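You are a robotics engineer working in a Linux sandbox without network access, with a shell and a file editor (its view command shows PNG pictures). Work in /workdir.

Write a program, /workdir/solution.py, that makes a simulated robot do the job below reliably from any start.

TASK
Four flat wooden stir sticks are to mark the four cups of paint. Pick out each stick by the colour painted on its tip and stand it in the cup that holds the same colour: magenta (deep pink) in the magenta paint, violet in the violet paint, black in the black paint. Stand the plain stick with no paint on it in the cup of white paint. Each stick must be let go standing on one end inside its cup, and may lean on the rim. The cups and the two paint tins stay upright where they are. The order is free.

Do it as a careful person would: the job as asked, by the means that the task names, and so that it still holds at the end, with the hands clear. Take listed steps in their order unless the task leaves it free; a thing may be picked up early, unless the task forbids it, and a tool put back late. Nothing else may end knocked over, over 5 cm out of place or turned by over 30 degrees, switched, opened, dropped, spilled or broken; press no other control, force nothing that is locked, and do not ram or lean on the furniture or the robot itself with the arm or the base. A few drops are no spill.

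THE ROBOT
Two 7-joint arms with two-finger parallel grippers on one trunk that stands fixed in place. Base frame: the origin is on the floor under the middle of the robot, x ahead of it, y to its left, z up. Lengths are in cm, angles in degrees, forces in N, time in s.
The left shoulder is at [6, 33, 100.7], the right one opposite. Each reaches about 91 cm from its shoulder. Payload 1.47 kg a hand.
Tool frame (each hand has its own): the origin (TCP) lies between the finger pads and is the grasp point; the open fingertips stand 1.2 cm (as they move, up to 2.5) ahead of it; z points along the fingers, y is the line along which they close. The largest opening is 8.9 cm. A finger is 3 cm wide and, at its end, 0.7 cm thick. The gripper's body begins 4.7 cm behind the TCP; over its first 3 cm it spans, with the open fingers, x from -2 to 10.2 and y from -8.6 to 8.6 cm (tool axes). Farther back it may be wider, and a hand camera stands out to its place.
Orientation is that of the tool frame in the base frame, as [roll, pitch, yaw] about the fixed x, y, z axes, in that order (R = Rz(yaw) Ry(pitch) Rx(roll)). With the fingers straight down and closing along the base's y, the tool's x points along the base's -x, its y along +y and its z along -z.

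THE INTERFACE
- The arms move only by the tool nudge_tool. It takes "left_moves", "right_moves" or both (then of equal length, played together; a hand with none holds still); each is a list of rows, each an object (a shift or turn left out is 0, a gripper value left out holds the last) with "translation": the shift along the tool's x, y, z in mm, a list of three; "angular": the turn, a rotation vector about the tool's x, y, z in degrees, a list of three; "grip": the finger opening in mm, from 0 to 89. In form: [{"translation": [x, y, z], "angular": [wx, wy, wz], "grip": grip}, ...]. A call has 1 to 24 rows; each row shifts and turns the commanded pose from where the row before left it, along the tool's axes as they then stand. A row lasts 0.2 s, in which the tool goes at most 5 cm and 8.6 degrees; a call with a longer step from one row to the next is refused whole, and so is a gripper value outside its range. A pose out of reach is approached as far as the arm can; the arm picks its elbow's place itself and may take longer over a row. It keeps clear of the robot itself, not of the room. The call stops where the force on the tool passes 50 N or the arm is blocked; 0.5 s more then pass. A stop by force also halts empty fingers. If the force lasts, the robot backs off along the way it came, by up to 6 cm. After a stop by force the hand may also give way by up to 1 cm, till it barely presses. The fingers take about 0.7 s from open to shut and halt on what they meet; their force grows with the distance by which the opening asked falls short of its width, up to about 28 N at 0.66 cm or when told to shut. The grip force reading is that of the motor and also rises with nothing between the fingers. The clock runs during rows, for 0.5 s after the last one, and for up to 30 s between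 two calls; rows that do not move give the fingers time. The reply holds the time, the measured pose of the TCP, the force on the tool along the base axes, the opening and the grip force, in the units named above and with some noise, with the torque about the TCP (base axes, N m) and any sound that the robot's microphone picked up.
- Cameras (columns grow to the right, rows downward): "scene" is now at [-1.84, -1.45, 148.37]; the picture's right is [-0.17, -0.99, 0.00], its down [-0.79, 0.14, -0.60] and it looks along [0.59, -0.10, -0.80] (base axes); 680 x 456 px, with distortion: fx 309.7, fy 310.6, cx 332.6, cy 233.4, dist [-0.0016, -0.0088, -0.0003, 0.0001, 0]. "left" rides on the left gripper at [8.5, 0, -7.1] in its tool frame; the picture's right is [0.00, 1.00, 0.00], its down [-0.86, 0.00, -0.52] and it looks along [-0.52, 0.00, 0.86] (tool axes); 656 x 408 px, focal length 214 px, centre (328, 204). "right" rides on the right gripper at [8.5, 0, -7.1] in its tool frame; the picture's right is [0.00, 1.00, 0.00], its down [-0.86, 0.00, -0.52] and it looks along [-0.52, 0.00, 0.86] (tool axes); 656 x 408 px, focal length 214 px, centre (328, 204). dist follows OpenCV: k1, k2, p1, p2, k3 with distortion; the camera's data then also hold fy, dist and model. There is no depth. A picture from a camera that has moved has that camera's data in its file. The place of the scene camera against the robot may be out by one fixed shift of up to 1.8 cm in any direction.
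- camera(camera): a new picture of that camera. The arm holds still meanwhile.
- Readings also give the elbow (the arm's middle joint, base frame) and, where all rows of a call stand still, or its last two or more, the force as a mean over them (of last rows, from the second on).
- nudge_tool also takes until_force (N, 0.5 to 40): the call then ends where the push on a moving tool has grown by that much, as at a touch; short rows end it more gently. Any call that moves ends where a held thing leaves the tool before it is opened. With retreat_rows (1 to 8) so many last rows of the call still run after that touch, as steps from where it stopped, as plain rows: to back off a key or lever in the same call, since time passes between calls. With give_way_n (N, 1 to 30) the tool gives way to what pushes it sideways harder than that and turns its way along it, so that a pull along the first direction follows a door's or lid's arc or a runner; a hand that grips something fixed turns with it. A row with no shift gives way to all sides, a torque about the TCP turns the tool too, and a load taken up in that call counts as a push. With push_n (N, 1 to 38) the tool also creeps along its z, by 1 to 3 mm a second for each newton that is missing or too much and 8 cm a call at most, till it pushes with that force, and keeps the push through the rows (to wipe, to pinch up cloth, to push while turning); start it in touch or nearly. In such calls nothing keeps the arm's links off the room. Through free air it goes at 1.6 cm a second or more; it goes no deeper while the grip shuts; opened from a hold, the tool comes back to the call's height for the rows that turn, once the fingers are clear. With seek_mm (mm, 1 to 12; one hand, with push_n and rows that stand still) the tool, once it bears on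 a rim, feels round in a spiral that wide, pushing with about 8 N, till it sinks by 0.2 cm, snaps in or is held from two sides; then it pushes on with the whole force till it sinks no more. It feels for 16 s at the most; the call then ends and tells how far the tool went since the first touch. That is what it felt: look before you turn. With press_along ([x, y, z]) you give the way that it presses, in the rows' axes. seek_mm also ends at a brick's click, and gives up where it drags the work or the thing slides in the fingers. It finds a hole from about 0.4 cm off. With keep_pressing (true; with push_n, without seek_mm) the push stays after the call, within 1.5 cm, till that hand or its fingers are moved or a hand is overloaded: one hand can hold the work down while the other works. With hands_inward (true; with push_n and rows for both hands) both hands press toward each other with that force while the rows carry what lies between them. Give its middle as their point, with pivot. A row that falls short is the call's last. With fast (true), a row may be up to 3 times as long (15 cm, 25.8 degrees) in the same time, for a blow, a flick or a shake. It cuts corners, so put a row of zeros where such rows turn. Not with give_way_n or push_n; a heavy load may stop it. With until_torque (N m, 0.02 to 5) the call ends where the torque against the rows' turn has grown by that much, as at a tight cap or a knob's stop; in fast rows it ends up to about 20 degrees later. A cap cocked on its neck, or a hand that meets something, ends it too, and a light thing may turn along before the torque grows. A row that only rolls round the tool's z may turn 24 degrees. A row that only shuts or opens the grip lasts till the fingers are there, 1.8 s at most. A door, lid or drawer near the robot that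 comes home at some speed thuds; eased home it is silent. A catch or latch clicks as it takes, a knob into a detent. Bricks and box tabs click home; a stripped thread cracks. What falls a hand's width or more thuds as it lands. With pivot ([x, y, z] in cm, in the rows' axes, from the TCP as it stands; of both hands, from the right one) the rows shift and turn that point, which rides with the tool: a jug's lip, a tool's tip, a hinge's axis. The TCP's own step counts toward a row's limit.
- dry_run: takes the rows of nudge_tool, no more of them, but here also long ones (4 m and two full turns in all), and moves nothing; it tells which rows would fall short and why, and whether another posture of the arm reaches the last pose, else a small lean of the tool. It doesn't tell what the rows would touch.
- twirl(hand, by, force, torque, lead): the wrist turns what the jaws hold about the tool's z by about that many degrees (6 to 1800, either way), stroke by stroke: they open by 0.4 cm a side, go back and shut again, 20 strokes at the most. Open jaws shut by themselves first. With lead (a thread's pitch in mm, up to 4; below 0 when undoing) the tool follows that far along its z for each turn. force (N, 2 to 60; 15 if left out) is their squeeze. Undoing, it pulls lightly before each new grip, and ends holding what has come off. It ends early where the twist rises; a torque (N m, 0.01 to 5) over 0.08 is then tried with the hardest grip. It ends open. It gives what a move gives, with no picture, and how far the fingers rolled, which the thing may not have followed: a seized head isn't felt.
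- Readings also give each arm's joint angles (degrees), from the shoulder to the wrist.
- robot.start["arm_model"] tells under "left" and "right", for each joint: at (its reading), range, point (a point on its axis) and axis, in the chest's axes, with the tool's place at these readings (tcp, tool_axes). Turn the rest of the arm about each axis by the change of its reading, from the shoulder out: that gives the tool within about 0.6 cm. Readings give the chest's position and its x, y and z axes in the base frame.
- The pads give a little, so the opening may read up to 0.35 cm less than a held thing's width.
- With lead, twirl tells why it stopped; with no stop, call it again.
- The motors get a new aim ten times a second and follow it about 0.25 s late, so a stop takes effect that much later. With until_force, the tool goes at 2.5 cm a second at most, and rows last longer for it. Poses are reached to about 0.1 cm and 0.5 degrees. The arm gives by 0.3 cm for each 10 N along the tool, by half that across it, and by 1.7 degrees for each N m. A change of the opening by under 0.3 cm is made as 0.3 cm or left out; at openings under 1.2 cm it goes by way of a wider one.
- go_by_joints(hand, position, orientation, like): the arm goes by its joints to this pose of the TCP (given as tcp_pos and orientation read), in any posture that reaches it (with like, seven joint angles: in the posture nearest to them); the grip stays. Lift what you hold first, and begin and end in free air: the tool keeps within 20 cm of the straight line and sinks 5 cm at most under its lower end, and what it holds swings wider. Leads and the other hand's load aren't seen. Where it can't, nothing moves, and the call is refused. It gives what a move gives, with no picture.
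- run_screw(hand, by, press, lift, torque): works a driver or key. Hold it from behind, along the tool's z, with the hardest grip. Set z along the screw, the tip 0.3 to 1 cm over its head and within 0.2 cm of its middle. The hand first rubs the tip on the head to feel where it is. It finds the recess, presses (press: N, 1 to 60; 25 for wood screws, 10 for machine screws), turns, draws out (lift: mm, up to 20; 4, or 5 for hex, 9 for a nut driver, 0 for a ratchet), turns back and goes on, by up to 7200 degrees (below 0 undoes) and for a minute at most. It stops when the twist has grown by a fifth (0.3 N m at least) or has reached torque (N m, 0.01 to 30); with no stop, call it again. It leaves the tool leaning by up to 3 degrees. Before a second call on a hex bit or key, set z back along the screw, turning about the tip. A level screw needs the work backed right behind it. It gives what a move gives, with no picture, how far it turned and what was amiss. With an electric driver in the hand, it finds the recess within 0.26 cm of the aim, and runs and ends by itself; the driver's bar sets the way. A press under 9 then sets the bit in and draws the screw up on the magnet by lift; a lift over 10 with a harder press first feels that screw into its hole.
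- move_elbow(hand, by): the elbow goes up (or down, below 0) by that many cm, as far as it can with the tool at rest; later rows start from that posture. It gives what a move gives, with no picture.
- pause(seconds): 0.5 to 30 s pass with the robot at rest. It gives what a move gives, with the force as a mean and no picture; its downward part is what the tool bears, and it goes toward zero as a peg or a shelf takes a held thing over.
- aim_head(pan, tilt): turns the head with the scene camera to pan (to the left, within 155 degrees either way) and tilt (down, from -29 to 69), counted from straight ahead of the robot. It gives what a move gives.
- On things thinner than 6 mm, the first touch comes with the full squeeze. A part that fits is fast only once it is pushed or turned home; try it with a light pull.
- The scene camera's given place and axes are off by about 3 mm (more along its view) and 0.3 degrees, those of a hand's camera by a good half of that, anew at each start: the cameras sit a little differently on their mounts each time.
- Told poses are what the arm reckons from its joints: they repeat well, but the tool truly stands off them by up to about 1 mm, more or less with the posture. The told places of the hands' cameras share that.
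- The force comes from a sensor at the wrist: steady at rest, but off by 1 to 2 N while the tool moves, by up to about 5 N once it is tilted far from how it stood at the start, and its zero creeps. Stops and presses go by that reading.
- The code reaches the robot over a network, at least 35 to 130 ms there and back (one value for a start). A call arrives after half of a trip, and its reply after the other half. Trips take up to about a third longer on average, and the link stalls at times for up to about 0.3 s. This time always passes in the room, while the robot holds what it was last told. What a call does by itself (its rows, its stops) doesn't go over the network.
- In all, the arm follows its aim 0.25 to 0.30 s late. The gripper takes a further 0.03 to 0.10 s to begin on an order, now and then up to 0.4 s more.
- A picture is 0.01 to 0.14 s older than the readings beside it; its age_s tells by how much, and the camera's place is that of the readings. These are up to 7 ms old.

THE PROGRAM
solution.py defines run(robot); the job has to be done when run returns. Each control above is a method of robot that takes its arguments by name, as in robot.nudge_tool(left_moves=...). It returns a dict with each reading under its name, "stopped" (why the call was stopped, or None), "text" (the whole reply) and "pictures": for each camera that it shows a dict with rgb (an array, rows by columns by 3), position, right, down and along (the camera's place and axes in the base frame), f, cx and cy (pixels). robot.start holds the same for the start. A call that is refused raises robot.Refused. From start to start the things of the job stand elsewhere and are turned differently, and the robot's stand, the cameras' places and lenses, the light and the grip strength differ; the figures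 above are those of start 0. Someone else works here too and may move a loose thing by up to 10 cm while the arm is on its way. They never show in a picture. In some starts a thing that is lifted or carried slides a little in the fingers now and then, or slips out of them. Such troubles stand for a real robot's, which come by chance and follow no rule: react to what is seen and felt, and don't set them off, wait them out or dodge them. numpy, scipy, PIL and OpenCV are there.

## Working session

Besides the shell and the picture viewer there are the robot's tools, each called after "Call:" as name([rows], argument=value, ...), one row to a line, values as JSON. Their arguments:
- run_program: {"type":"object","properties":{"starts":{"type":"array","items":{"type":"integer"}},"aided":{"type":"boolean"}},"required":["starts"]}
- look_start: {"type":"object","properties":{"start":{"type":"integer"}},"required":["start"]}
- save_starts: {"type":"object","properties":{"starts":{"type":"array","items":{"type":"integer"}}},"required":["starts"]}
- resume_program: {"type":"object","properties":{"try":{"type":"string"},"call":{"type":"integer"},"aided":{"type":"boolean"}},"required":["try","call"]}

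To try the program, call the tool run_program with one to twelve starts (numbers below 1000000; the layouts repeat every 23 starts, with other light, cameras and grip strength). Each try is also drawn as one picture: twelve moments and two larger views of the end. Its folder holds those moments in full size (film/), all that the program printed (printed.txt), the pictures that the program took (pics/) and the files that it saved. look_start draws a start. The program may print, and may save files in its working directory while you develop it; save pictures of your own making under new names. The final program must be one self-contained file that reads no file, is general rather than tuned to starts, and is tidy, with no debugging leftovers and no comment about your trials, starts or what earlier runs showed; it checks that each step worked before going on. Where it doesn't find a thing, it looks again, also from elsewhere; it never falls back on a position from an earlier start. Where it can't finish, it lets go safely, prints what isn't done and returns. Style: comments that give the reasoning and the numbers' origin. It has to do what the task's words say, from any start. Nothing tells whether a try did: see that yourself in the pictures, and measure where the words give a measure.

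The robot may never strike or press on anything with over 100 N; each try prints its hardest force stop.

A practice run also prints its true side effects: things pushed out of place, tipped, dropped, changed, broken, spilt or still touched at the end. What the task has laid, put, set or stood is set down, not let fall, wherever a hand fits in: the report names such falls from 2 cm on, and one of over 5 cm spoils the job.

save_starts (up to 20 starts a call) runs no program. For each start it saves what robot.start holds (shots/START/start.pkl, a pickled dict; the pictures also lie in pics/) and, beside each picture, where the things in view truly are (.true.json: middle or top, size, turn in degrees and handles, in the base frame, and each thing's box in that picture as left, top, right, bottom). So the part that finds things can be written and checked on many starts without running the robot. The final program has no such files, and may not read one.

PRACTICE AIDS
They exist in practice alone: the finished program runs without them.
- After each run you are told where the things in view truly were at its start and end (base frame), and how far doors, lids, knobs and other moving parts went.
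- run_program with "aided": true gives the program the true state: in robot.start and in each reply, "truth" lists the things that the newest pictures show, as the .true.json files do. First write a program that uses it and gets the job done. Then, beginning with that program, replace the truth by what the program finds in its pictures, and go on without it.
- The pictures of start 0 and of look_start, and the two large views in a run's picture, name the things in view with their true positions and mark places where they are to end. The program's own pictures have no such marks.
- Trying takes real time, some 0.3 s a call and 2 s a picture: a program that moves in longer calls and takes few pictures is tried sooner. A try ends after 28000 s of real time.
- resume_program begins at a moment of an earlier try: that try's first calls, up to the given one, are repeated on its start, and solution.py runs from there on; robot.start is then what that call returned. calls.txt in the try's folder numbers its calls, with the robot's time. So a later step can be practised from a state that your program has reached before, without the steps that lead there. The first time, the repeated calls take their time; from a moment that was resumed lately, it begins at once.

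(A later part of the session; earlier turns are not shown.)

View /workdir/dev/m1.png

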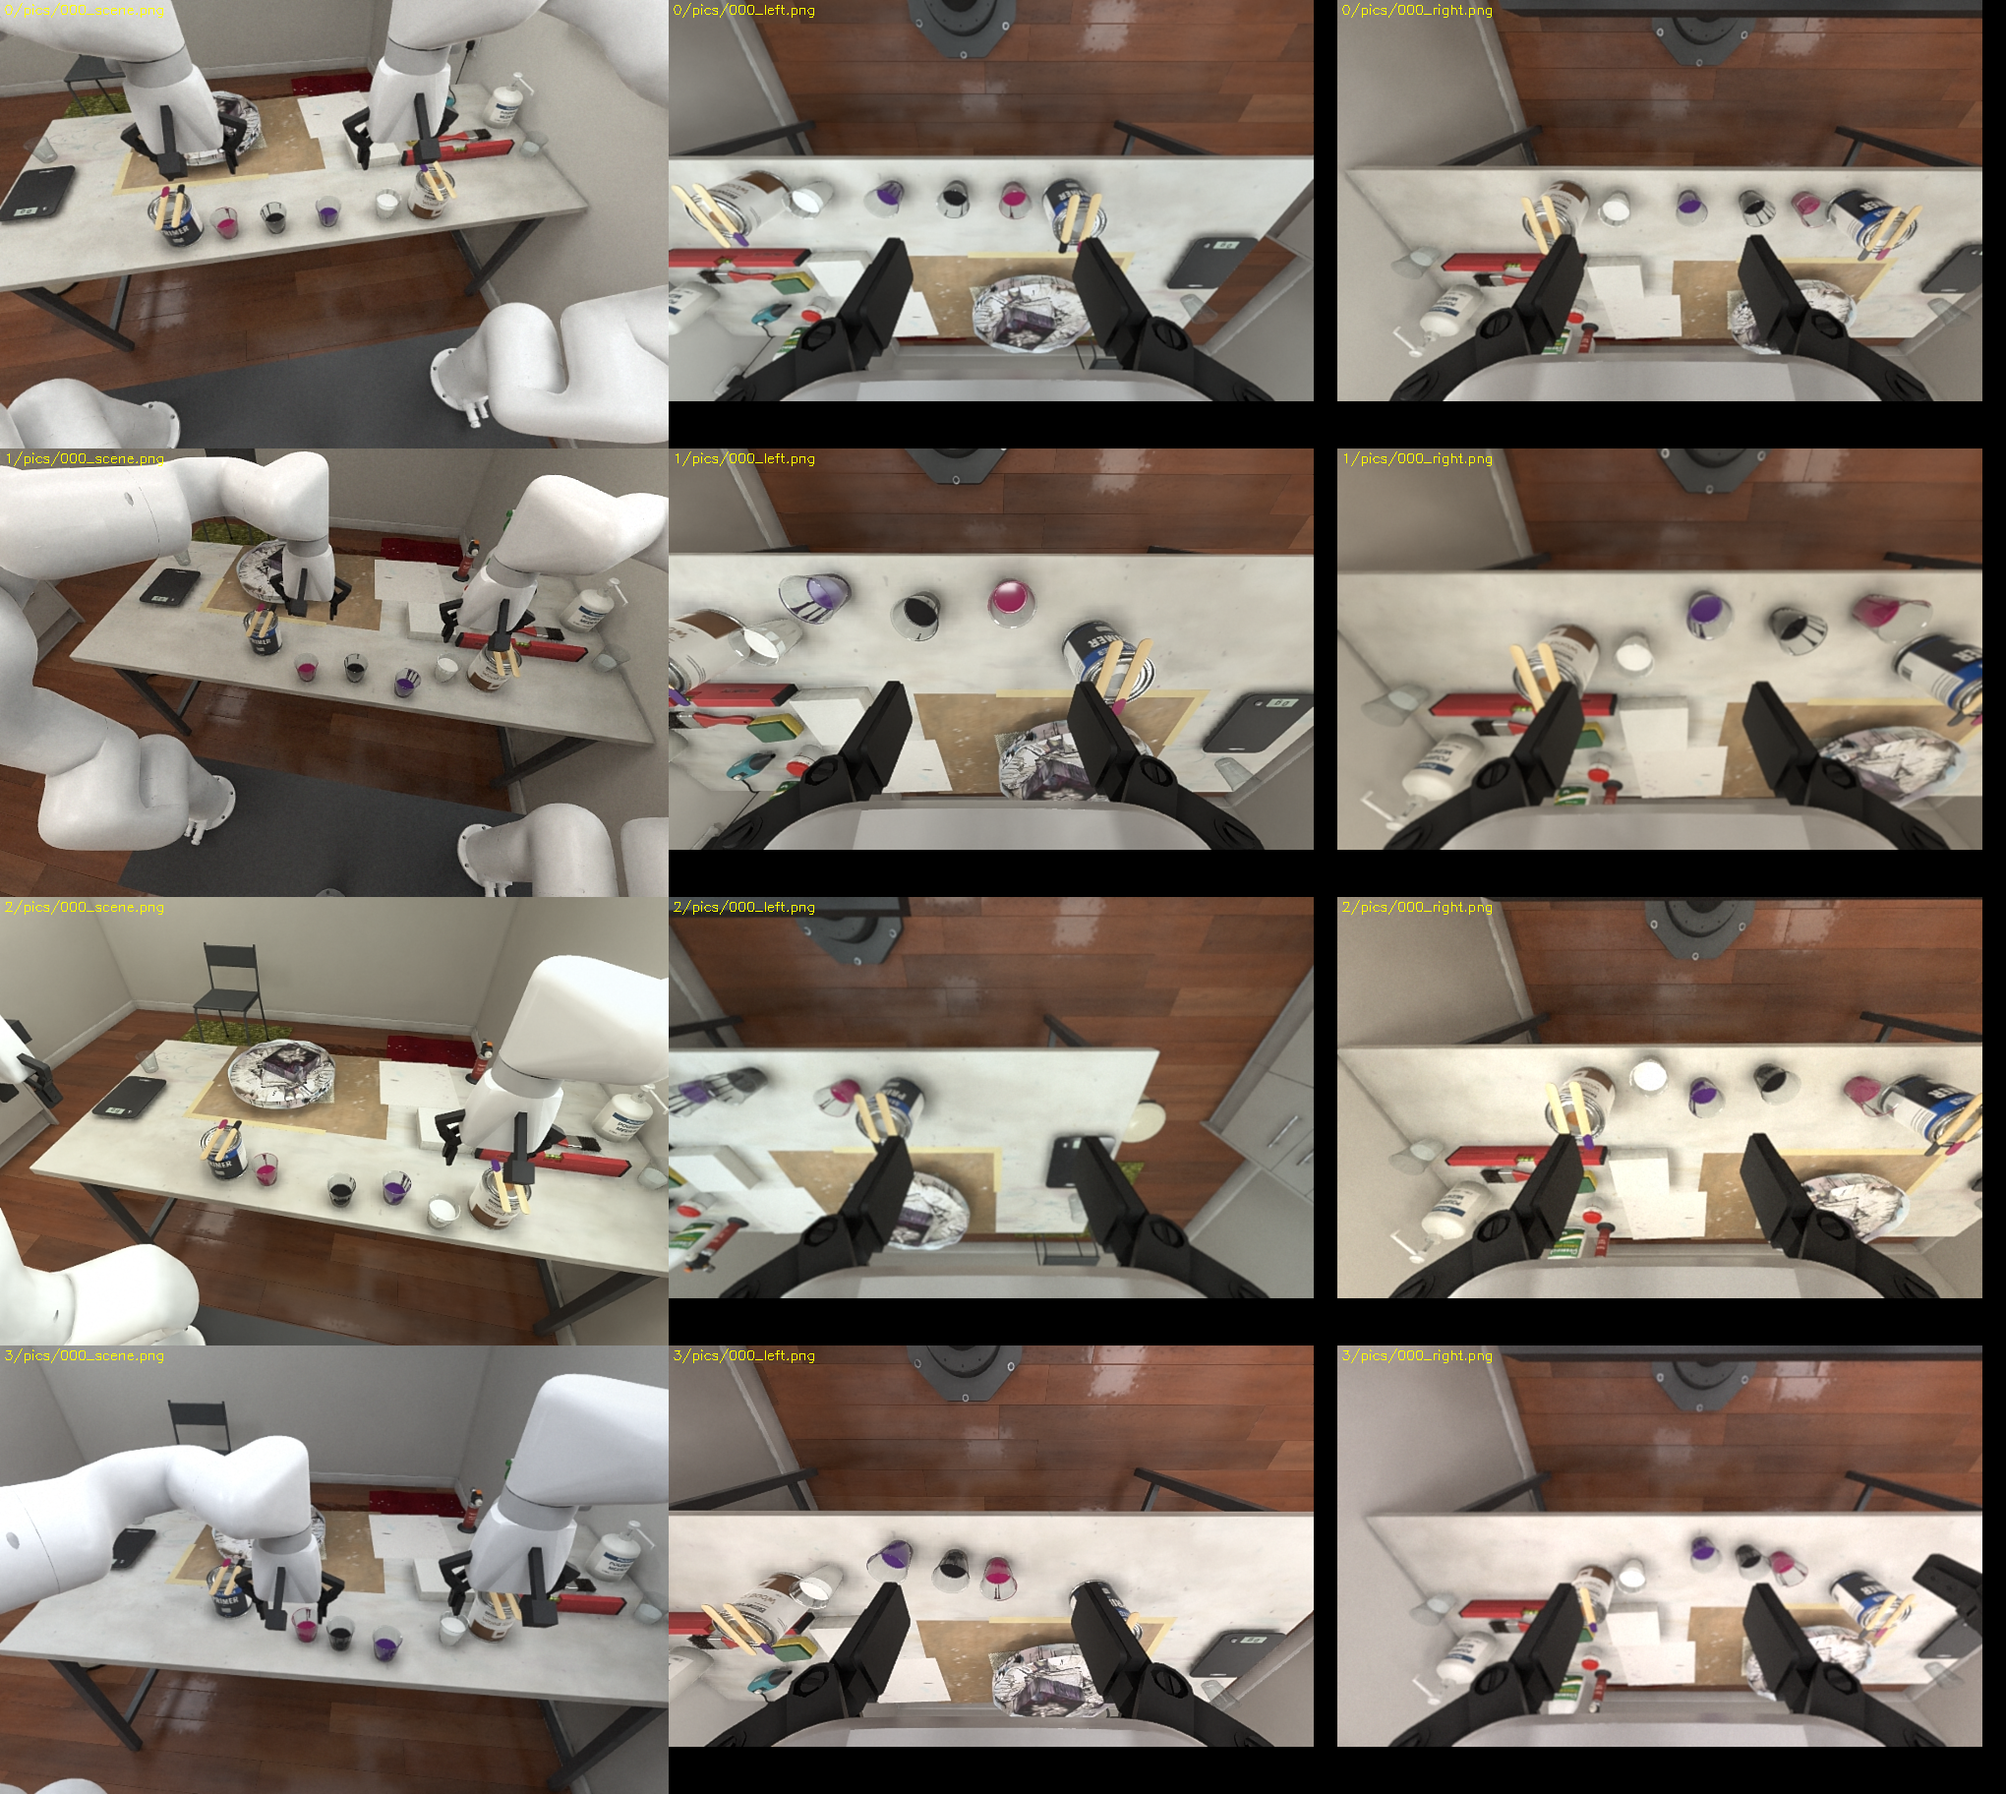

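View /workdir/dev/m2.png

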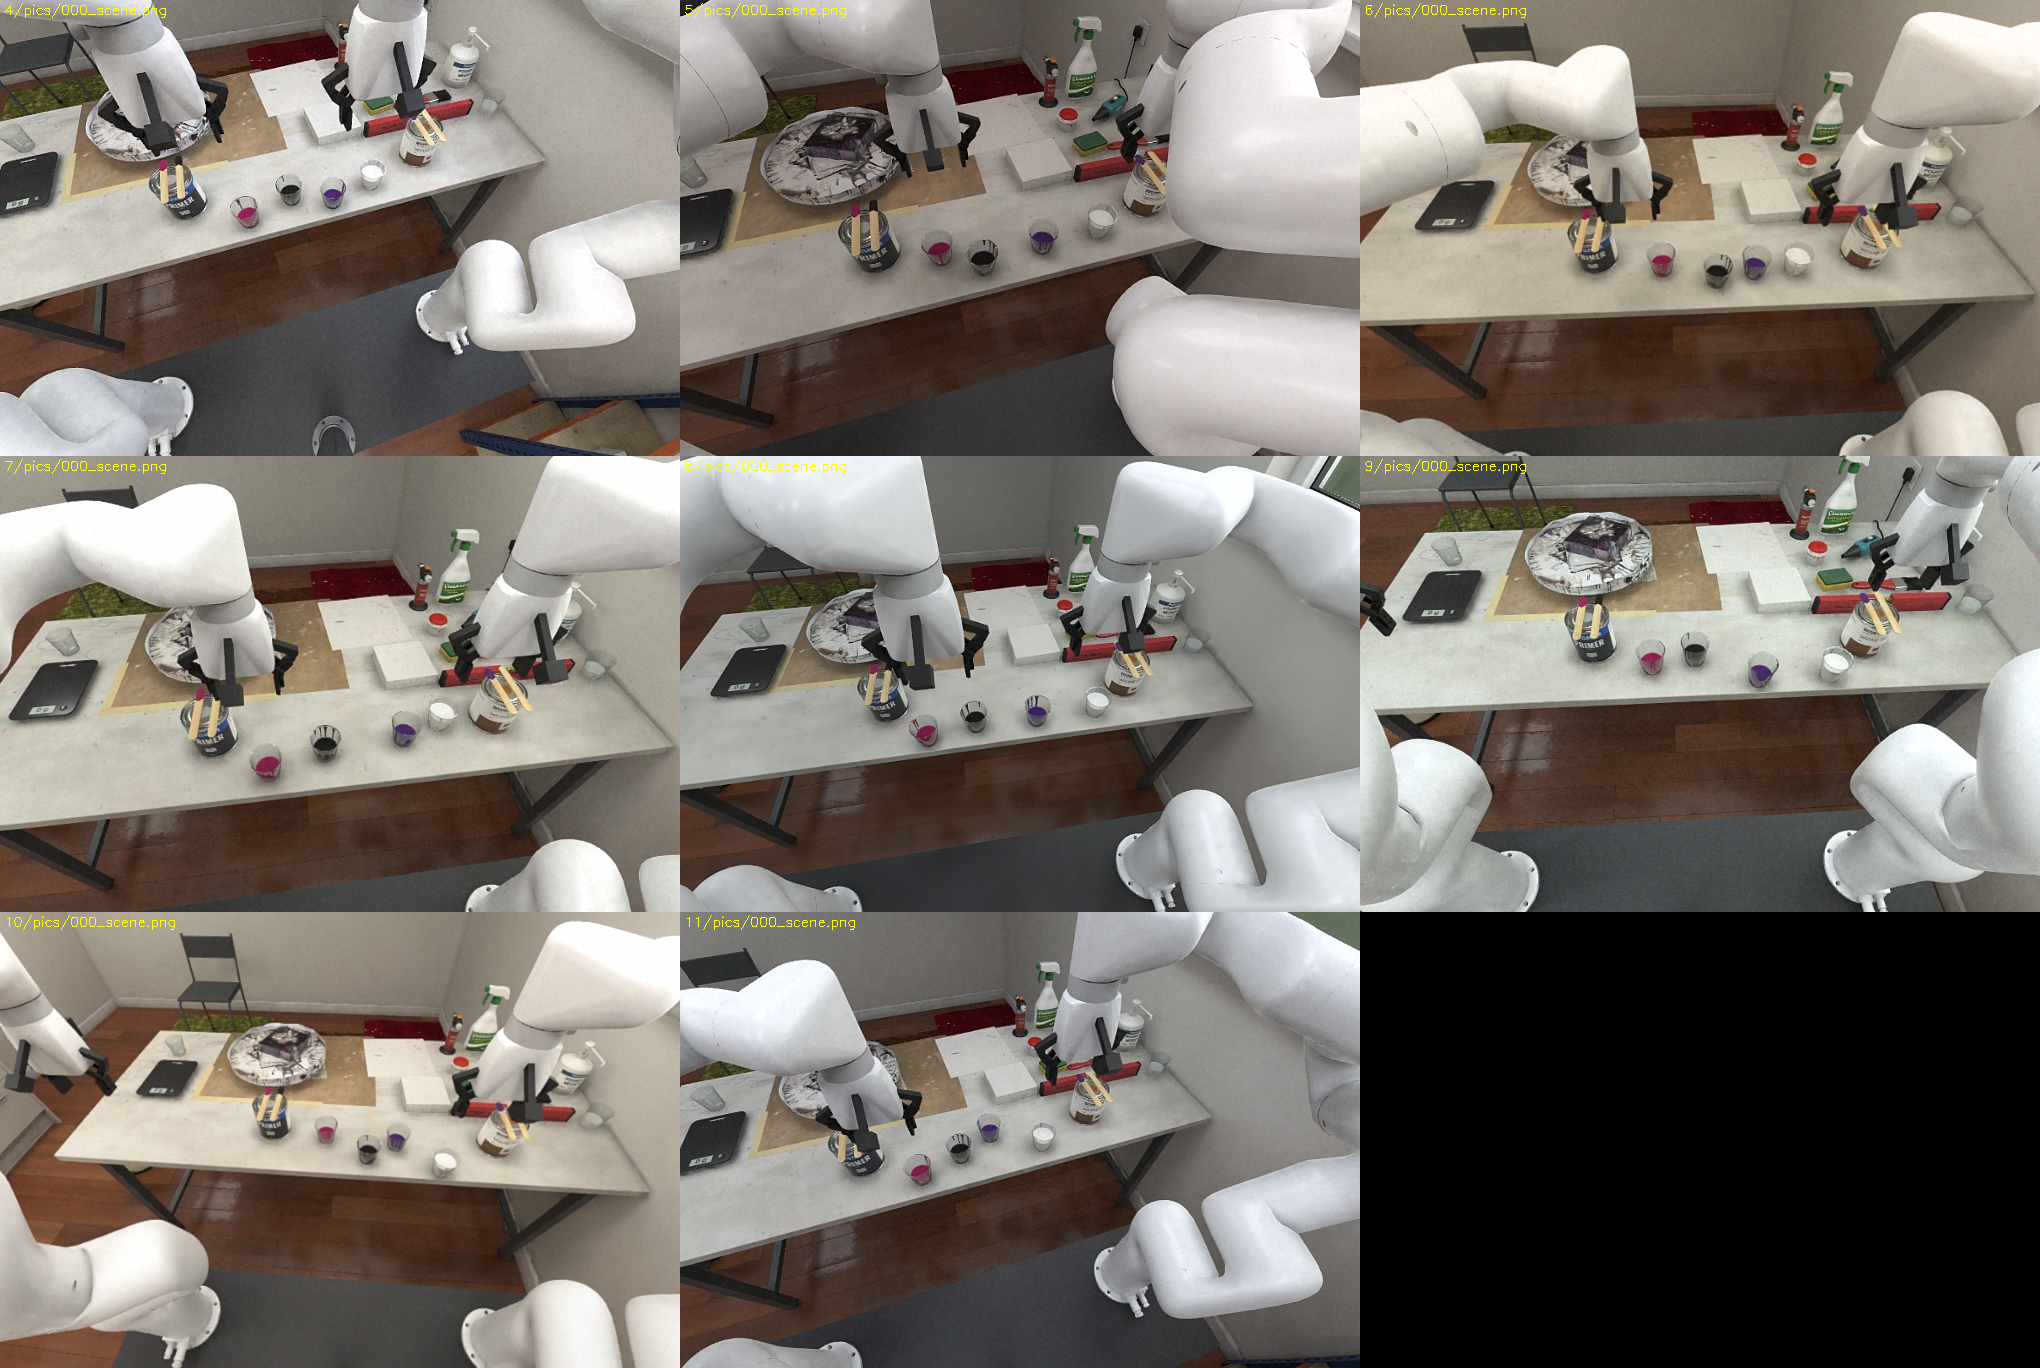

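```bash
cd /workdir; cat > dev/lib.py <<'E'
import numpy as np, pickle, json, cv2
from scipy.spatial.transform import Rotation as Rot
def load(s): return pickle.load(open(f'/workdir/shots/{s}/start.pkl','rb'))
def truth(s):
    seen={}
    for c in ['scene','left','right']:
        for t in json.load(open(f'/workdir/shots/{s}/pics/000_{c}.true.json'))['things']: seen[t['name']]=t
    return seen
def ray(p,u,v):
    x=(u-p['cx'])/p['f']; y=(v-p['cy'])/p.get('fy',p['f'])
    return np.array(p['along'])+x*np.array(p['right'])+y*np.array(p['down'])
def onplane(p,u,v,z):
    r=ray(p,u,v); o=np.array(p['position']); return o+r*(z-o[2])/r[2]
def fk(m,q,chest=np.array([0,0,100.7])):
    R=np.eye(3); t=np.zeros(3); pts=[]
    for a,p,q0,qq in zip(m['axis'],m['point'],m['at'],q):
        a=np.array(a); a=a/np.linalg.norm(a); p=np.array(p)
        pts.append(R@p+t+chest)
        r=Rot.from_rotvec(a*np.radians(qq-q0)).as_matrix()
        t=t+R@(p-r@p); R=R@r
    return R@np.array(m['tcp'])+t+chest, R@np.array(m['tool_axes']).T, pts
E
python3 -c "
import sys; sys.path.insert(0,'dev')
from lib import *
d=load(0); p=d['pictures']['scene']
print('corner',onplane(p,597,210,76),onplane(p,490,86,76),onplane(p,0,292,76))
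for s in range(12):
    d=load(s)
    print(s,d['left_tcp_pos'],d['left_orientation'],d['right_tcp_pos'],d['right_orientation'],d['head pan, tilt'],d['pictures']['scene']['position'],d['pictures']['scene']['f'],d['pictures']['left']['f'],d['pictures']['right']['f'], d['chest position'])
    print('   ',d['left_joint angles'],d['right_joint angles'])
    m=load(0)['arm_model']['left']; print('   ',fk(m,d['left_joint angles'])[0].round(2), list(d['pictures']['left'].keys()))
"
python3 - <<'E'
import cv2
a=cv2.imread('/workdir/shots/1/pics/000_left.png')[90:290,60:520]
b=cv2.imread('/workdir/shots/2/pics/000_right.png')[130:330,160:620]
import numpy as np
cv2.imwrite('/workdir/dev/m1.png',cv2.resize(np.vstack([a,b]),None,fx=3,fy=3,interpolation=cv2.INTER_CUBIC))
E
```

```text
corner [ 46.67297312 -92.9823621   76.        ] [121.82618411 -95.42356045  76.        ] [47.82799339 76.35528269 76.        ]
0 [37.24, 12.03, 114.55] [180.0, 0.0, -180.0] [34.32, -18.82, 115.0] [180.0, 0.0, 180.0] [-9.8, 53.1] [ -1.84  -1.45 148.37] 309.7 213.6 213.6 [-0.01, -0.01, 100.7]
    [51.9, -18.3, -14.1, 105.4, -4.4, 92.4, -141.7] [65.8, -33.1, -25.3, 112.9, -13.6, 97.4, -137.6]
    [ 37.24  11.98 114.58] ['position', 'right', 'down', 'along', 'f', 'cx', 'cy', 'age_s', 'rgb']
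1 [44.21, 13.67, 105.68] [-180.0, 0.0, -180.0] [41.37, -20.77, 105.9] [-180.0, 0.0, 179.9] [9.8, 55.0] [ -2.08   1.41 148.09] 279.9 213.6 213.6 [-0.01, -0.01, 100.7]
    [62.2, -11.9, -31.8, 112.8, -6.4, 77.4, -147.7] [79.7, -32.9, -46.2, 121.0, -23.3, 83.7, -138.8]
    [ 44.21  13.64 105.68] ['position', 'right', 'down', 'along', 'f', 'cx', 'cy', 'age_s', 'rgb']
2 [33.68, 61.96, 113.94] [180.0, 0.0, -179.9] [35.48, -16.56, 111.13] [180.0, 0.0, -180.0] [10.4, 44.4] [ -0.89   1.71 149.73] 319.4 213.6 213.6 [0.0, 0.0, 100.7]
    [-35.2, -13.6, -9.3, 102.6, -2.2, 90.8, 135.8] [63.6, -30.1, -24.6, 118.2, -12.0, 89.6, -138.0]
    [ 33.68  61.98 113.96] ['position', 'right', 'down', 'along', 'f', 'cx', 'cy', 'age_s', 'rgb']
3 [37.7, 10.56, 107.19] [-180.0, 0.0, 180.0] [34.34, -18.78, 114.97] [-179.7, 0.2, -179.9] [5.0, 41.3] [ -0.47   0.85 150.26] 351.0 213.6 213.6 [0.0, -0.0, 100.71]
    [39.2, -17.6, -3.3, 117.6, -1.0, 79.9, -143.8] [65.7, -33.0, -25.0, 113.0, -13.8, 97.3, -137.6]
    [ 37.72  10.54 107.21] ['position', 'right', 'down', 'along', 'f', 'cx', 'cy', 'age_s', 'rgb']
4 [38.01, 9.38, 114.14] [-180.0, 0.0, 180.0] [33.3, -20.58, 115.05] [180.0, -0.2, 180.0] [-17.5, 60.5] [ -3.06  -2.25 147.33] 293.8 213.6 213.6 [-0.01, 0.0, 100.71]
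    [49.0, -14.1, -10.4, 102.7, -2.5, 91.2, -141.2] [65.3, -36.5, -25.0, 114.7, -14.6, 99.0, -137.6]
    [ 37.98   9.34 114.14] ['position', 'right', 'down', 'along', 'f', 'cx', 'cy', 'age_s', 'rgb']
5 [46.21, -2.62, 107.11] [-180.0, 0.1, 180.0] [36.3, -39.16, 110.06] [179.8, 0.1, 179.6] [-16.0, 53.7] [ -2.12  -2.32 148.27] 339.4 213.6 213.6 [-0.0, -0.0, 100.71]
    [32.5, 12.0, 10.5, 85.1, -2.2, 83.0, -137.0] [-59.7, -40.5, 31.1, 123.4, 19.8, 92.6, 146.3]
    [ 46.21  -2.63 107.2 ] ['position', 'right', 'down', 'along', 'f', 'cx', 'cy', 'age_s', 'rgb']
6 [45.13, 10.3, 104.69] [180.0, 0.0, 180.0] [36.93, -27.84, 110.19] [-180.0, 0.0, 180.0] [-2.6, 47.6] [ -1.08  -0.41 149.22] 336.5 213.6 213.6 [-0.0, -0.0, 100.68]
    [27.7, -5.3, 2.3, 109.6, 0.2, 75.7, -150.1] [73.7, -47.1, -38.9, 121.6, -27.6, 97.4, -138.9]
    [ 45.12  10.31 104.73] ['position', 'right', 'down', 'along', 'f', 'cx', 'cy', 'age_s', 'rgb']
7 [38.39, 7.53, 108.76] [-180.0, 0.1, -180.0] [34.63, -30.7, 111.83] [179.9, 0.3, 180.0] [-7.0, 47.7] [ -1.15  -1.11 149.19] 334.7 213.6 213.6 [-0.01, -0.0, 100.7]
    [35.6, -12.8, 2.2, 110.7, 0.5, 82.1, -142.3] [66.1, -49.9, -34.0, 122.0, -25.9, 101.0, -142.9]
    [ 38.42   7.55 108.72] ['position', 'right', 'down', 'along', 'f', 'cx', 'cy', 'age_s', 'rgb']
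8 [31.78, 4.25, 115.3] [-180.0, 0.1, 180.0] [38.35, -25.87, 110.59] [-179.9, 0.1, 180.0] [-8.9, 49.8] [ -1.43  -1.37 148.86] 299.7 213.6 213.6 [-0.01, 0.01, 100.71]
    [41.2, -15.6, 5.6, 102.3, 1.5, 93.1, -133.3] [75.3, -42.2, -40.1, 118.8, -25.9, 95.4, -139.3]
    [ 31.79   4.22 115.33] ['position', 'right', 'down', 'along', 'f', 'cx', 'cy', 'age_s', 'rgb']
9 [41.37, 51.78, 106.69] [179.8, -0.1, 179.9] [46.67, -41.24, 108.08] [179.9, 0.0, 180.0] [-3.4, 55.0] [ -1.97  -0.49 148.09] 350.2 213.6 213.6 [0.0, 0.01, 100.7]
    [-74.2, -20.5, 38.6, 116.1, 12.6, 80.4, 140.4] [-59.8, -17.2, 41.0, 111.0, 11.4, 82.3, 158.5]
    [ 41.32  51.84 106.67] ['position', 'right', 'down', 'along', 'f', 'cx', 'cy', 'age_s', 'rgb']
10 [39.97, 54.22, 110.74] [180.0, 0.0, 180.0] [38.63, -25.43, 110.8] [-179.9, 0.1, -180.0] [4.3, 51.0] [ -1.49   0.66 148.67] 284.1 213.6 213.6 [-0.01, 0.0, 100.71]
    [-30.3, -14.6, -1.5, 109.1, -0.4, 85.5, 148.4] [75.8, -41.2, -40.4, 117.9, -25.5, 95.2, -139.4]
    [ 39.94  54.27 110.74] ['position', 'right', 'down', 'along', 'f', 'cx', 'cy', 'age_s', 'rgb']
11 [38.05, 9.35, 106.73] [-179.9, 0.0, 179.9] [36.74, -28.13, 112.69] [-180.0, 0.0, 179.9] [-18.0, 53.2] [ -2.15  -2.61 148.35] 284.4 213.6 213.6 [0.01, -0.01, 100.69]
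    [38.4, -15.8, -1.7, 116.8, -0.4, 78.9, -143.3] [75.9, -47.0, -38.3, 116.9, -27.6, 101.7, -138.4]
    [ 38.02   9.33 106.73] ['position', 'right', 'down', 'along', 'f', 'cx', 'cy', 'age_s', 'rgb']
```

View /workdir/dev/m1.png

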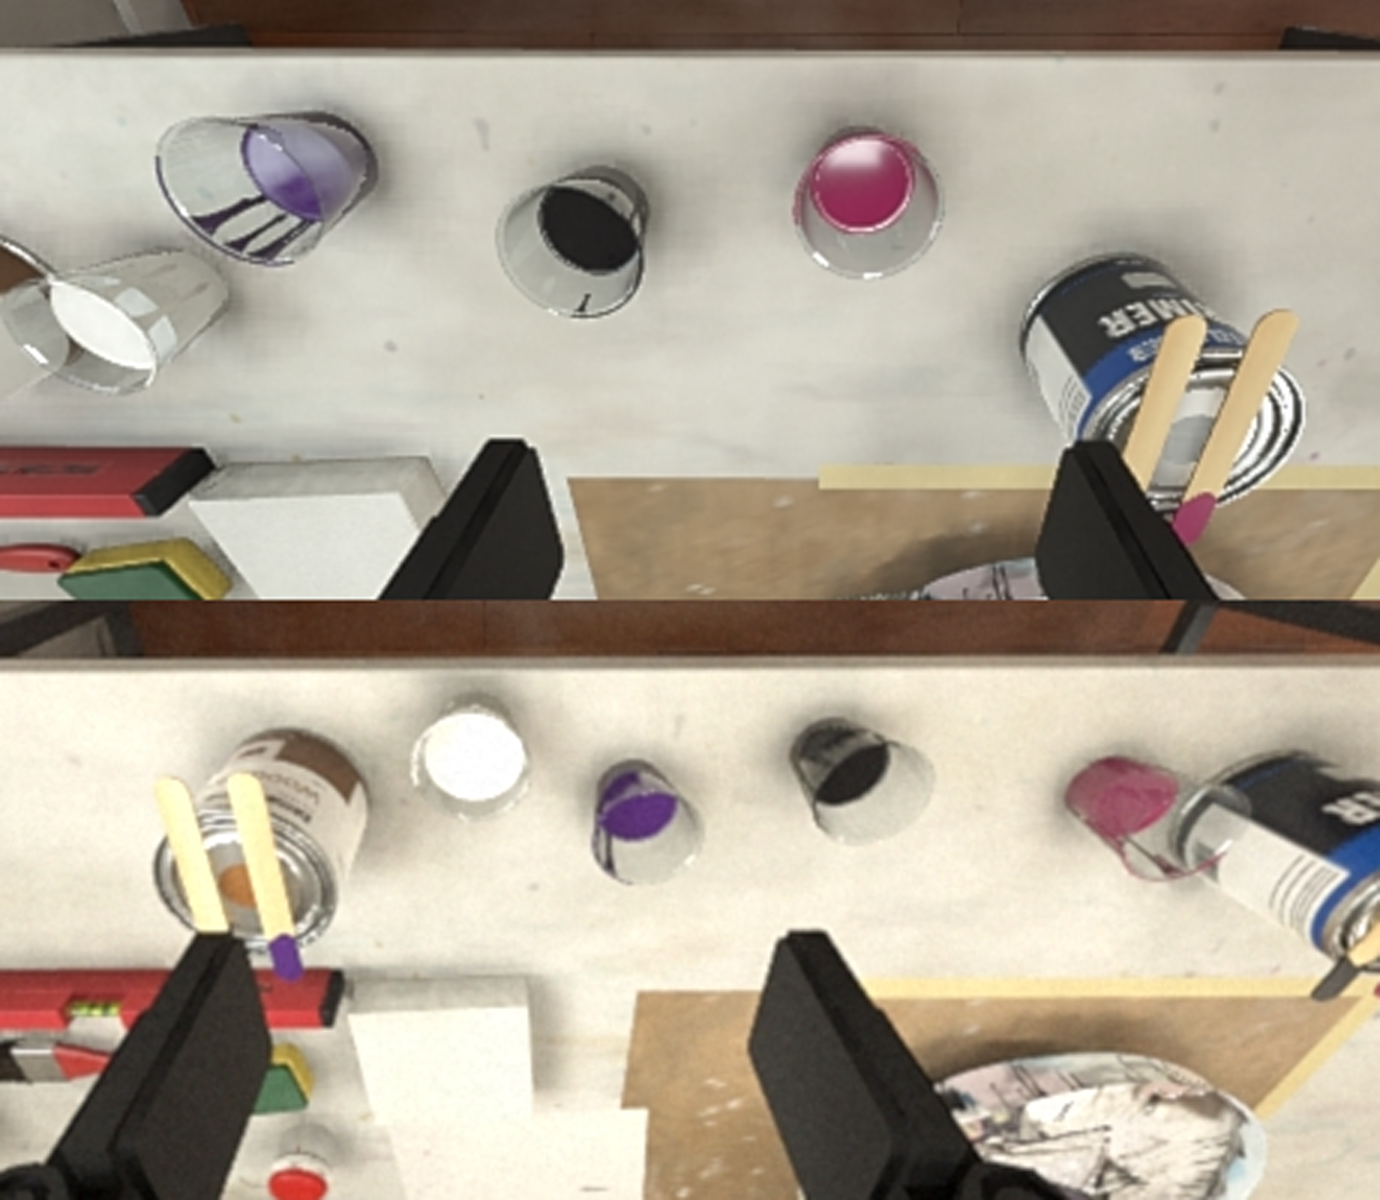

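```bash
cd /workdir; cat > dev/base.py <<'E'
import numpy as np, json, pickle
from scipy.spatial.transform import Rotation as Rot

def unit(v): v=np.asarray(v,float); return v/np.linalg.norm(v)
def pick_R(alpha,yaw=0.0):
    a=np.radians(alpha)
    z=np.array([np.cos(a),0,-np.sin(a)]); x=np.array([np.sin(a),0,np.cos(a)])
    return Rot.from_euler('z',yaw,degrees=True).as_matrix()@np.column_stack([x,np.cross(z,x),z])
def place_R(alpha,yaw=0.0):
    a=np.radians(alpha)
    z=np.array([np.sin(a),0,-np.cos(a)]); x=np.array([-np.cos(a),0,-np.sin(a)])
    return Rot.from_euler('z',yaw,degrees=True).as_matrix()@np.column_stack([x,np.cross(z,x),z])
class B:
    def __init__(s,robot): s.r=robot; s.last=robot.start; s.n=0; s.log=[]
    def pose(s,h): return np.array(s.last[h+'_tcp_pos'],float),Rot.from_euler('xyz',s.last[h+'_orientation'],degrees=True).as_matrix()
    def rows(s,h,p1,R1,step=4.0,turn=8.0,grip=None):
        p0,R0=s.pose(h)
        D=R0.T@R1
        # swing and twist
        q=Rot.from_matrix(D).as_quat(); tw=np.degrees(2*np.arctan2(q[2],q[3])); tw=(tw+180)%360-180
        sw=Rot.from_matrix(D@Rot.from_euler('z',-tw,degrees=True).as_matrix()).as_rotvec()
        m=s.r.start['arm_model'][h]; sg=np.sign(np.dot(m['axis'][6],m['tool_axes'][2]))
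        q7=s.last[h+'_joint angles'][6]
        if abs(tw)>100: tw=min((tw,tw-360*np.sign(tw)),key=lambda t:abs(q7+sg*t))
        n=int(max(1,np.ceil(np.linalg.norm(p1-p0)/step),np.ceil(np.hypot(tw,np.degrees(np.linalg.norm(sw)))*1.05/turn)))
        rows=[];p,R=p0,R0
        for k in range(1,n+1):
            t=k/n; pk=p0+t*(p1-p0); Rk=R0@Rot.from_rotvec(sw*t).as_matrix()@Rot.from_euler('z',tw*t,degrees=True).as_matrix()
            row={'translation':(10*R.T@(pk-p)).tolist(),'angular':np.degrees(Rot.from_matrix(R.T@Rk).as_rotvec()).tolist()}
            if grip is not None: row['grip']=grip
            rows.append(row); p,R=pk,Rk
        return rows
    def go(s,h,p1,R1,step=4.0,turn=8.0,grip=None,**kw):
        p1=np.array(p1,float)
        rows=s.rows(h,p1,R1,step,turn,grip)
        for i in range(0,len(rows),24):
            s.last=s.r.nudge_tool(**{h+'_moves':rows[i:i+24]},**kw)
            if s.last['stopped']: print('STOP',s.last['stopped']); break
        p,R=s.pose(h)
        print(f"t={s.last['t']} {h} n={len(rows)} err={(p-p1).round(2)} rot={np.degrees(Rot.from_matrix(R.T@R1).magnitude()):.2f} q={s.last[h+'_joint angles']} elbow={s.last[h+'_elbow']} F={s.last[h+'_contact_force']} w={s.last[h+'_width']} pics={list(s.last.get('pictures',{}))}")
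        return s.last
    def grip(s,h,w):
        s.last=s.r.nudge_tool(**{h+'_moves':[{'grip':w}]}); print('grip',w,s.last[h+'_width'],s.last[h+'_grasp_force'],s.last[h+'_contact_force'])
    def cam(s,h,tag=''):
        s.last=s.r.camera(camera=h)
        s.log.append(dict(tag=tag,cam=h,pic=s.last['pictures'][h],truth=s.last.get('truth'),read={k:v for k,v in s.last.items() if k not in('pictures','truth','text')}))
        return s.last['pictures'][h]
    def save(s): pickle.dump(s.log,open('log.pkl','wb'))
E
cat > dev/exp1.py <<'E'
def run(robot):
    b=B(robot)
    T={}
    def upd(r):
        t=r.get('truth') or []
        if isinstance(t,dict): t=t.get('things',t)
        for x in t: T[x['name']]=x
    print(type(robot.start['truth']), str(robot.start['truth'])[:400])
    upd(robot.start)
    for h,name,cupn in (('left','black-tipped stir stick','cup of black paint'),('right','violet-tipped stir stick','cup of violet paint')):
        al=50
        R=pick_R(al)
        c=np.array(T[name]['centre'])
        b.go(h,[44,22 if h=='left' else -30,110],R)
        print(b.last['text'])
        b.cam(h,'survey'); upd(b.last)
        c=np.array(T[name]['centre'])
        end=c-[7.5,0,0]
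        corner=end+[1.8,0,-0.1]
        p=corner-R@np.array([1.5,0,2.5])
        b.go(h,p+[3,0,12],R,grip=33); b.cam(h,'above')
        b.go(h,p+[0,0,4],R); b.cam(h,'pre')
        b.go(h,p,R,step=0.4,until_force=3); b.cam(h,'at')
        b.grip(h,0); b.cam(h,'shut')
        b.go(h,p+[0,0,3],R,step=1); b.cam(h,'lift'); upd(b.last); print(T[name])
        cup=np.array(T[cupn]['centre'])
        b.go(h,[p[0],p[1],103],R)
        Rp=place_R(al,-25 if h=='left' else 25)
        tip=R.T@(c+[7.5,0,0]-p)
        hd=unit(Rp[:,2]*[1,1,0])
        foot=np.array([cup[0],cup[1],87.0])
        b.go(h,foot+[0,0,3]-Rp@tip,Rp); b.cam(h,'overcup'); upd(b.last); print(T[name])
        b.go(h,foot-7*hd-Rp@tip,Rp); b.cam(h,'back'); b.cam('scene','back')
        b.go(h,foot-Rp@tip,Rp)
        foot[2]=77.5
        b.go(h,foot-Rp@tip,Rp,step=1.5); b.cam(h,'in'); upd(b.last); print(T[name])
        foot[2]=75.5
        b.go(h,foot-Rp@tip,Rp,step=0.1,until_force=2.5); print(b.last['text']); b.cam(h,'touch'); upd(b.last); print(T[name])
        p,Rp=b.pose(h); foot=p+Rp@tip; print('foot',foot)
        foot[2]+=0.2
        b.go(h,foot-Rp@tip,Rp)
        R2=Rot.from_rotvec(np.cross([0,0,1],hd)*np.radians(20)).as_matrix()@Rp
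        b.go(h,foot-R2@tip,R2,turn=3); b.cam(h,'lean'); upd(b.last); print(T[name])
        b.grip(h,40); b.cam(h,'open'); upd(b.last); print(T[name])
        p,R2=b.pose(h)
        b.go(h,p-6*R2[:,2],R2,step=1.5); b.cam(h,'away'); upd(b.last); print(T[name])
        b.go(h,[40,30 if h=='left' else -30,110],R2); b.cam('scene','end')
    b.save()
E
cat dev/base.py dev/exp1.py > solution.py
```

```text
(no output)
```

Call:
run_program(starts=[2], aided=true)

```text
start 2: the program crashed; ended at 6 s after 3 calls; force stops 0; side effects: none; picture: runs/003_start2/film.png
truly, at the start (base frame, cm): magenta-tipped stir stick middle [51.6, 41.5, 87.9], turned 0.0 degrees; cup of magenta paint middle [49.4, 27.6, 79.6], turned 109.0 degrees; violet-tipped stir stick middle [49.6, -30.5, 87.9], turned 0.0 degrees; cup of violet paint middle [49.6, -7.3, 79.6], turned 29.0 degrees; black-tipped stir stick middle [51.9, 37.5, 87.9], turned 0.0 degrees; cup of black paint middle [46.4, 6.4, 79.6], turned -12.0 degrees; spare stir stick middle [49.9, -34.5, 87.9], turned 0.0 degrees; cup of white paint middle [44.5, -18.6, 79.6], turned -36.0 degrees; wood stain tin middle [49.9, -32.0, 81.9], turned -90.0 degrees; primer tin middle [51.9, 40.0, 81.9], turned -90.0 degrees
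truly, at the end (base frame, cm): magenta-tipped stir stick middle [51.6, 41.5, 87.9], turned 0.0 degrees; cup of magenta paint middle [49.4, 27.6, 79.6], turned 109.0 degrees; violet-tipped stir stick middle [49.6, -30.5, 87.9], turned 0.0 degrees; cup of violet paint middle [49.6, -7.3, 79.6], turned 29.0 degrees; black-tipped stir stick middle [51.9, 37.5, 87.9], turned 0.0 degrees; cup of black paint middle [46.4, 6.4, 79.6], turned -12.0 degrees; spare stir stick middle [49.9, -34.5, 87.9], turned 0.0 degrees; cup of white paint middle [44.5, -18.6, 79.6], turned -36.0 degrees; primer tin middle [51.9, 40.0, 81.9], turned -90.0 degrees; wood stain tin middle [49.9, -32.0, 81.9], turned -90.0 degrees
<class 'list'> [{'name': 'magenta-tipped stir stick', 'centre': [51.6, 41.5, 87.9], 'size': [15.0, 1.8, 0.2], 'yaw': 0.0, 'tilt': 0, 'foot_top_z': [87.8, 88.0]}, {'name': 'cup of magenta paint', 'centre': [49.4, 27.6, 79.6], 'size': [7.3, 7.1, 7.1], 'yaw': 109.0, 'tilt': 0, 'foot_top_z': [76.0, 83.1]}, {'name': 'violet-tipped stir stick', 'centre': [49.6, -30.5, 87.9], 'size': [15.0, 1.8, 0.2], 'yaw': 0.0, 'tilt
t=6.3 left n=25 err=[-0.01 -0.01 -0.01] rot=0.28 q=[14.6, -44.2, 5.7, 148.1, -14.4, 39.0, 28.4] elbow=[-10.32, 36.71, 125.29] F=[-0.9, -0.3, -1.3] w=8.88 pics=[]
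t: 6.3
left_tcp_pos: [43.99, 21.99, 109.99]
left_orientation: [-179.8, -40.0, 0.1]
left_contact_force: [-0.9, -0.3, -1.3]
left_torque: [0.09, -0.24, 0.03]
left_width: 8.88
left_grasp_force: 0.1
left_joint angles: [14.6, -44.2, 5.7, 148.1, -14.4, 39.0, 28.4]
left_elbow: [-10.32, 36.71, 125.29]
right_tcp_pos: [35.49, -16.56, 111.12]
right_orientation: [180.0, 0.0, -180.0]
right_contact_force: [0.0, -0.3, 0.0]
right_torque: [0.04, -0.01, 0.0]
right_width: 8.88
right_grasp_force: 0.1
right_joint angles: [63.6, -30.1, -24.6, 118.2, -12.0, 89.6, -138.0]
right_elbow: [3.28, -43.39, 128.49]
left joints allow a turn about the tool's z of: [240.0, -200.0]
chest position: [0.01, -0.01, 100.7]
chest axes: [[1.0, 0.0, -0.0001], [0.0, 1.0, 0.0001], [0.0001, -0.0001, 1.0]]
head pan, tilt: [10.4, 44.4]
Traceback (most recent call last):
  File "solution.py", line 69, in run
    b.go(h,p+[3,0,12],R,grip=33); b.cam(h,'above')
    ~~~~^^^^^^^^^^^^^^^^^^^^^^^^
  File "solution.py", line 35, in go
    rows=s.rows(h,p1,R1,step,turn,grip)
  File "solution.py", line 17, in rows
    p0,R0=s.pose(h)
          ~~~~~~^^^
  File "solution.py", line 15, in pose
    def pose(s,h): return np.array(s.last[h+'_tcp_pos'],float),Rot.from_euler('xyz',s.last[h+'_orientation'],degrees=True).as_matrix()
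                                   ~~~~~~^^^^^^^^^^^^^^
KeyError: 'left_tcp_pos'
```

```bash
cd /workdir; python3 - <<'E'
s=open('dev/base.py').read()
s=s.replace("s.last=s.r.camera(camera=h)","rep=s.r.camera(camera=h); s.last={**s.last,**rep}")
open('dev/base.py','w').write(s)
E
cat dev/base.py dev/exp1.py > solution.py
```

```text
(no output)
```

Call:
run_program(starts=[2], aided=true)

```text
start 2: the program ran to its end; ended at 78 s after 66 calls; force stops 0; side effects: none; picture: runs/004_start2/film.png
truly, at the start (base frame, cm): magenta-tipped stir stick middle [51.6, 41.5, 87.9], turned 0.0 degrees; cup of magenta paint middle [49.4, 27.6, 79.6], turned 109.0 degrees; violet-tipped stir stick middle [49.6, -30.5, 87.9], turned 0.0 degrees; cup of violet paint middle [49.6, -7.3, 79.6], turned 29.0 degrees; black-tipped stir stick middle [51.9, 37.5, 87.9], turned 0.0 degrees; cup of black paint middle [46.4, 6.4, 79.6], turned -12.0 degrees; spare stir stick middle [49.9, -34.5, 87.9], turned 0.0 degrees; cup of white paint middle [44.5, -18.6, 79.6], turned -36.0 degrees; wood stain tin middle [49.9, -32.0, 81.9], turned -90.0 degrees; primer tin middle [51.9, 40.0, 81.9], turned -90.0 degrees
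truly, at the end (base frame, cm): magenta-tipped stir stick middle [51.6, 41.5, 87.9], turned 0.0 degrees; cup of magenta paint middle [49.4, 27.6, 79.6], turned 109.0 degrees; violet-tipped stir stick middle [52.0, -6.6, 82.4], turned -157.0 degrees; cup of violet paint middle [49.6, -7.3, 79.6], turned 29.0 degrees; black-tipped stir stick middle [48.6, 5.3, 82.4], turned 154.0 degrees; cup of black paint middle [46.4, 6.4, 79.6], turned -12.0 degrees; spare stir stick middle [49.9, -34.5, 87.9], turned 0.0 degrees; cup of white paint middle [44.5, -18.6, 79.6], turned -36.0 degrees; wood stain tin middle [49.9, -32.0, 81.9], turned -90.0 degrees; primer tin middle [51.9, 40.0, 81.9], turned -90.0 degrees
much as was asked; the commanded pose now lies on the row's line, as far along as the tool got
t=67.8 right n=21 err=[ 0.   -0.1   0.86] rot=0.26 q=[33.5, -0.8, 5.9, 155.1, 25.8, -25.7, 165.6] elbow=[9.69, -29.9, 130.1] F=[1.4, 0.0, -1.3] w=1.81 pics=[]
t: 67.8
left_tcp_pos: [40.05, 29.92, 110.01]
left_orientation: [179.7, 30.2, 154.8]
left_contact_force: [0.1, 0.0, -0.7]
left_torque: [0.01, -0.04, 0.02]
left_width: 4.0
left_grasp_force: 0.0
left_joint angles: [-30.0, -52.2, 17.2, 143.2, 35.9, 66.9, 130.1]
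left_elbow: [-10.61, 21.59, 122.6]
right_tcp_pos: [48.83, -7.76, 92.32]
right_orientation: [-179.7, 50.0, -154.6]
right_contact_force: [1.4, 0.0, -1.3]
right_torque: [0.13, -0.11, 0.08]
right_width: 1.81
right_grasp_force: 27.9
right_joint angles: [33.5, -0.8, 5.9, 155.1, 25.8, -25.7, 165.6]
right_elbow: [9.69, -29.9, 130.1]
right joints allow a turn about the tool's z of: [10.0, -340.0]
chest position: [0.0, 0.0, 100.7]
chest axes: [[1.0, 0.0, 0.0], [0.0, 1.0, 0.0], [0.0, 0.0, 1.0]]
head pan, tilt: [10.4, 44.4]
stopped in row 15 (right hand): the force on the tool changed by as much as was asked; the commanded pose now lies on the row's line, as far along as the tool got
{'name': 'violet-tipped stir stick', 'centre': [49.9, -7.2, 83.9], 'size': [15.0, 1.8, 0.2], 'yaw': 32.0, 'tilt': 93, 'foot_top_z': [76.4, 91.4]}
foot [49.62306994 -7.44664939 76.36406043]
t=68.7 right n=1 err=[-0.03  0.01 -0.02] rot=0.14 q=[33.5, -1.2, 6.0, 155.0, 26.6, -25.2, 164.9] elbow=[9.48, -30.0, 130.1] F=[1.2, -0.5, -1.2] w=1.81 pics=[]
t=71.8 right n=7 err=[0.01 0.   0.05] rot=0.34 q=[110.4, 29.2, -80.8, 128.2, 58.7, 26.2, 144.2] elbow=[5.6, -17.1, 125.92] F=[0.7, -0.1, -1.0] w=1.81 pics=[]
{'name': 'violet-tipped stir stick', 'centre': [52.6, -6.0, 84.8], 'size': [15.0, 1.8, 0.2], 'yaw': -156.0, 'tilt': 73, 'foot_top_z': [77.6, 92.0]}
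grip 40 4.0 0.2 [0.6, -0.1, -0.6]
{'name': 'violet-tipped stir stick', 'centre': [52.0, -6.6, 82.4], 'size': [15.0, 1.8, 0.2], 'yaw': -157.0, 'tilt': 52, 'foot_top_z': [76.4, 88.4]}
t=75.4 right n=5 err=[-0.12  0.01 -0.06] rot=0.00 q=[129.7, 31.9, -102.6, 132.0, 53.7, 33.9, 148.3] elbow=[0.7, -18.59, 126.2] F=[0.4, -0.1, -1.0] w=4.0 pics=[]
{'name': 'violet-tipped stir stick', 'centre': [52.0, -6.6, 82.4], 'size': [15.0, 1.8, 0.2], 'yaw': -157.0, 'tilt': 52, 'foot_top_z': [76.4, 88.4]}
t=77.7 right n=8 err=[-0.04  0.12  0.08] rot=0.10 q=[141.4, 54.2, -158.5, 142.2, 41.5, 71.7, 125.3] elbow=[-9.09, -18.49, 121.8] F=[0.3, 0.0, -1.5] w=4.0 pics=[]
```

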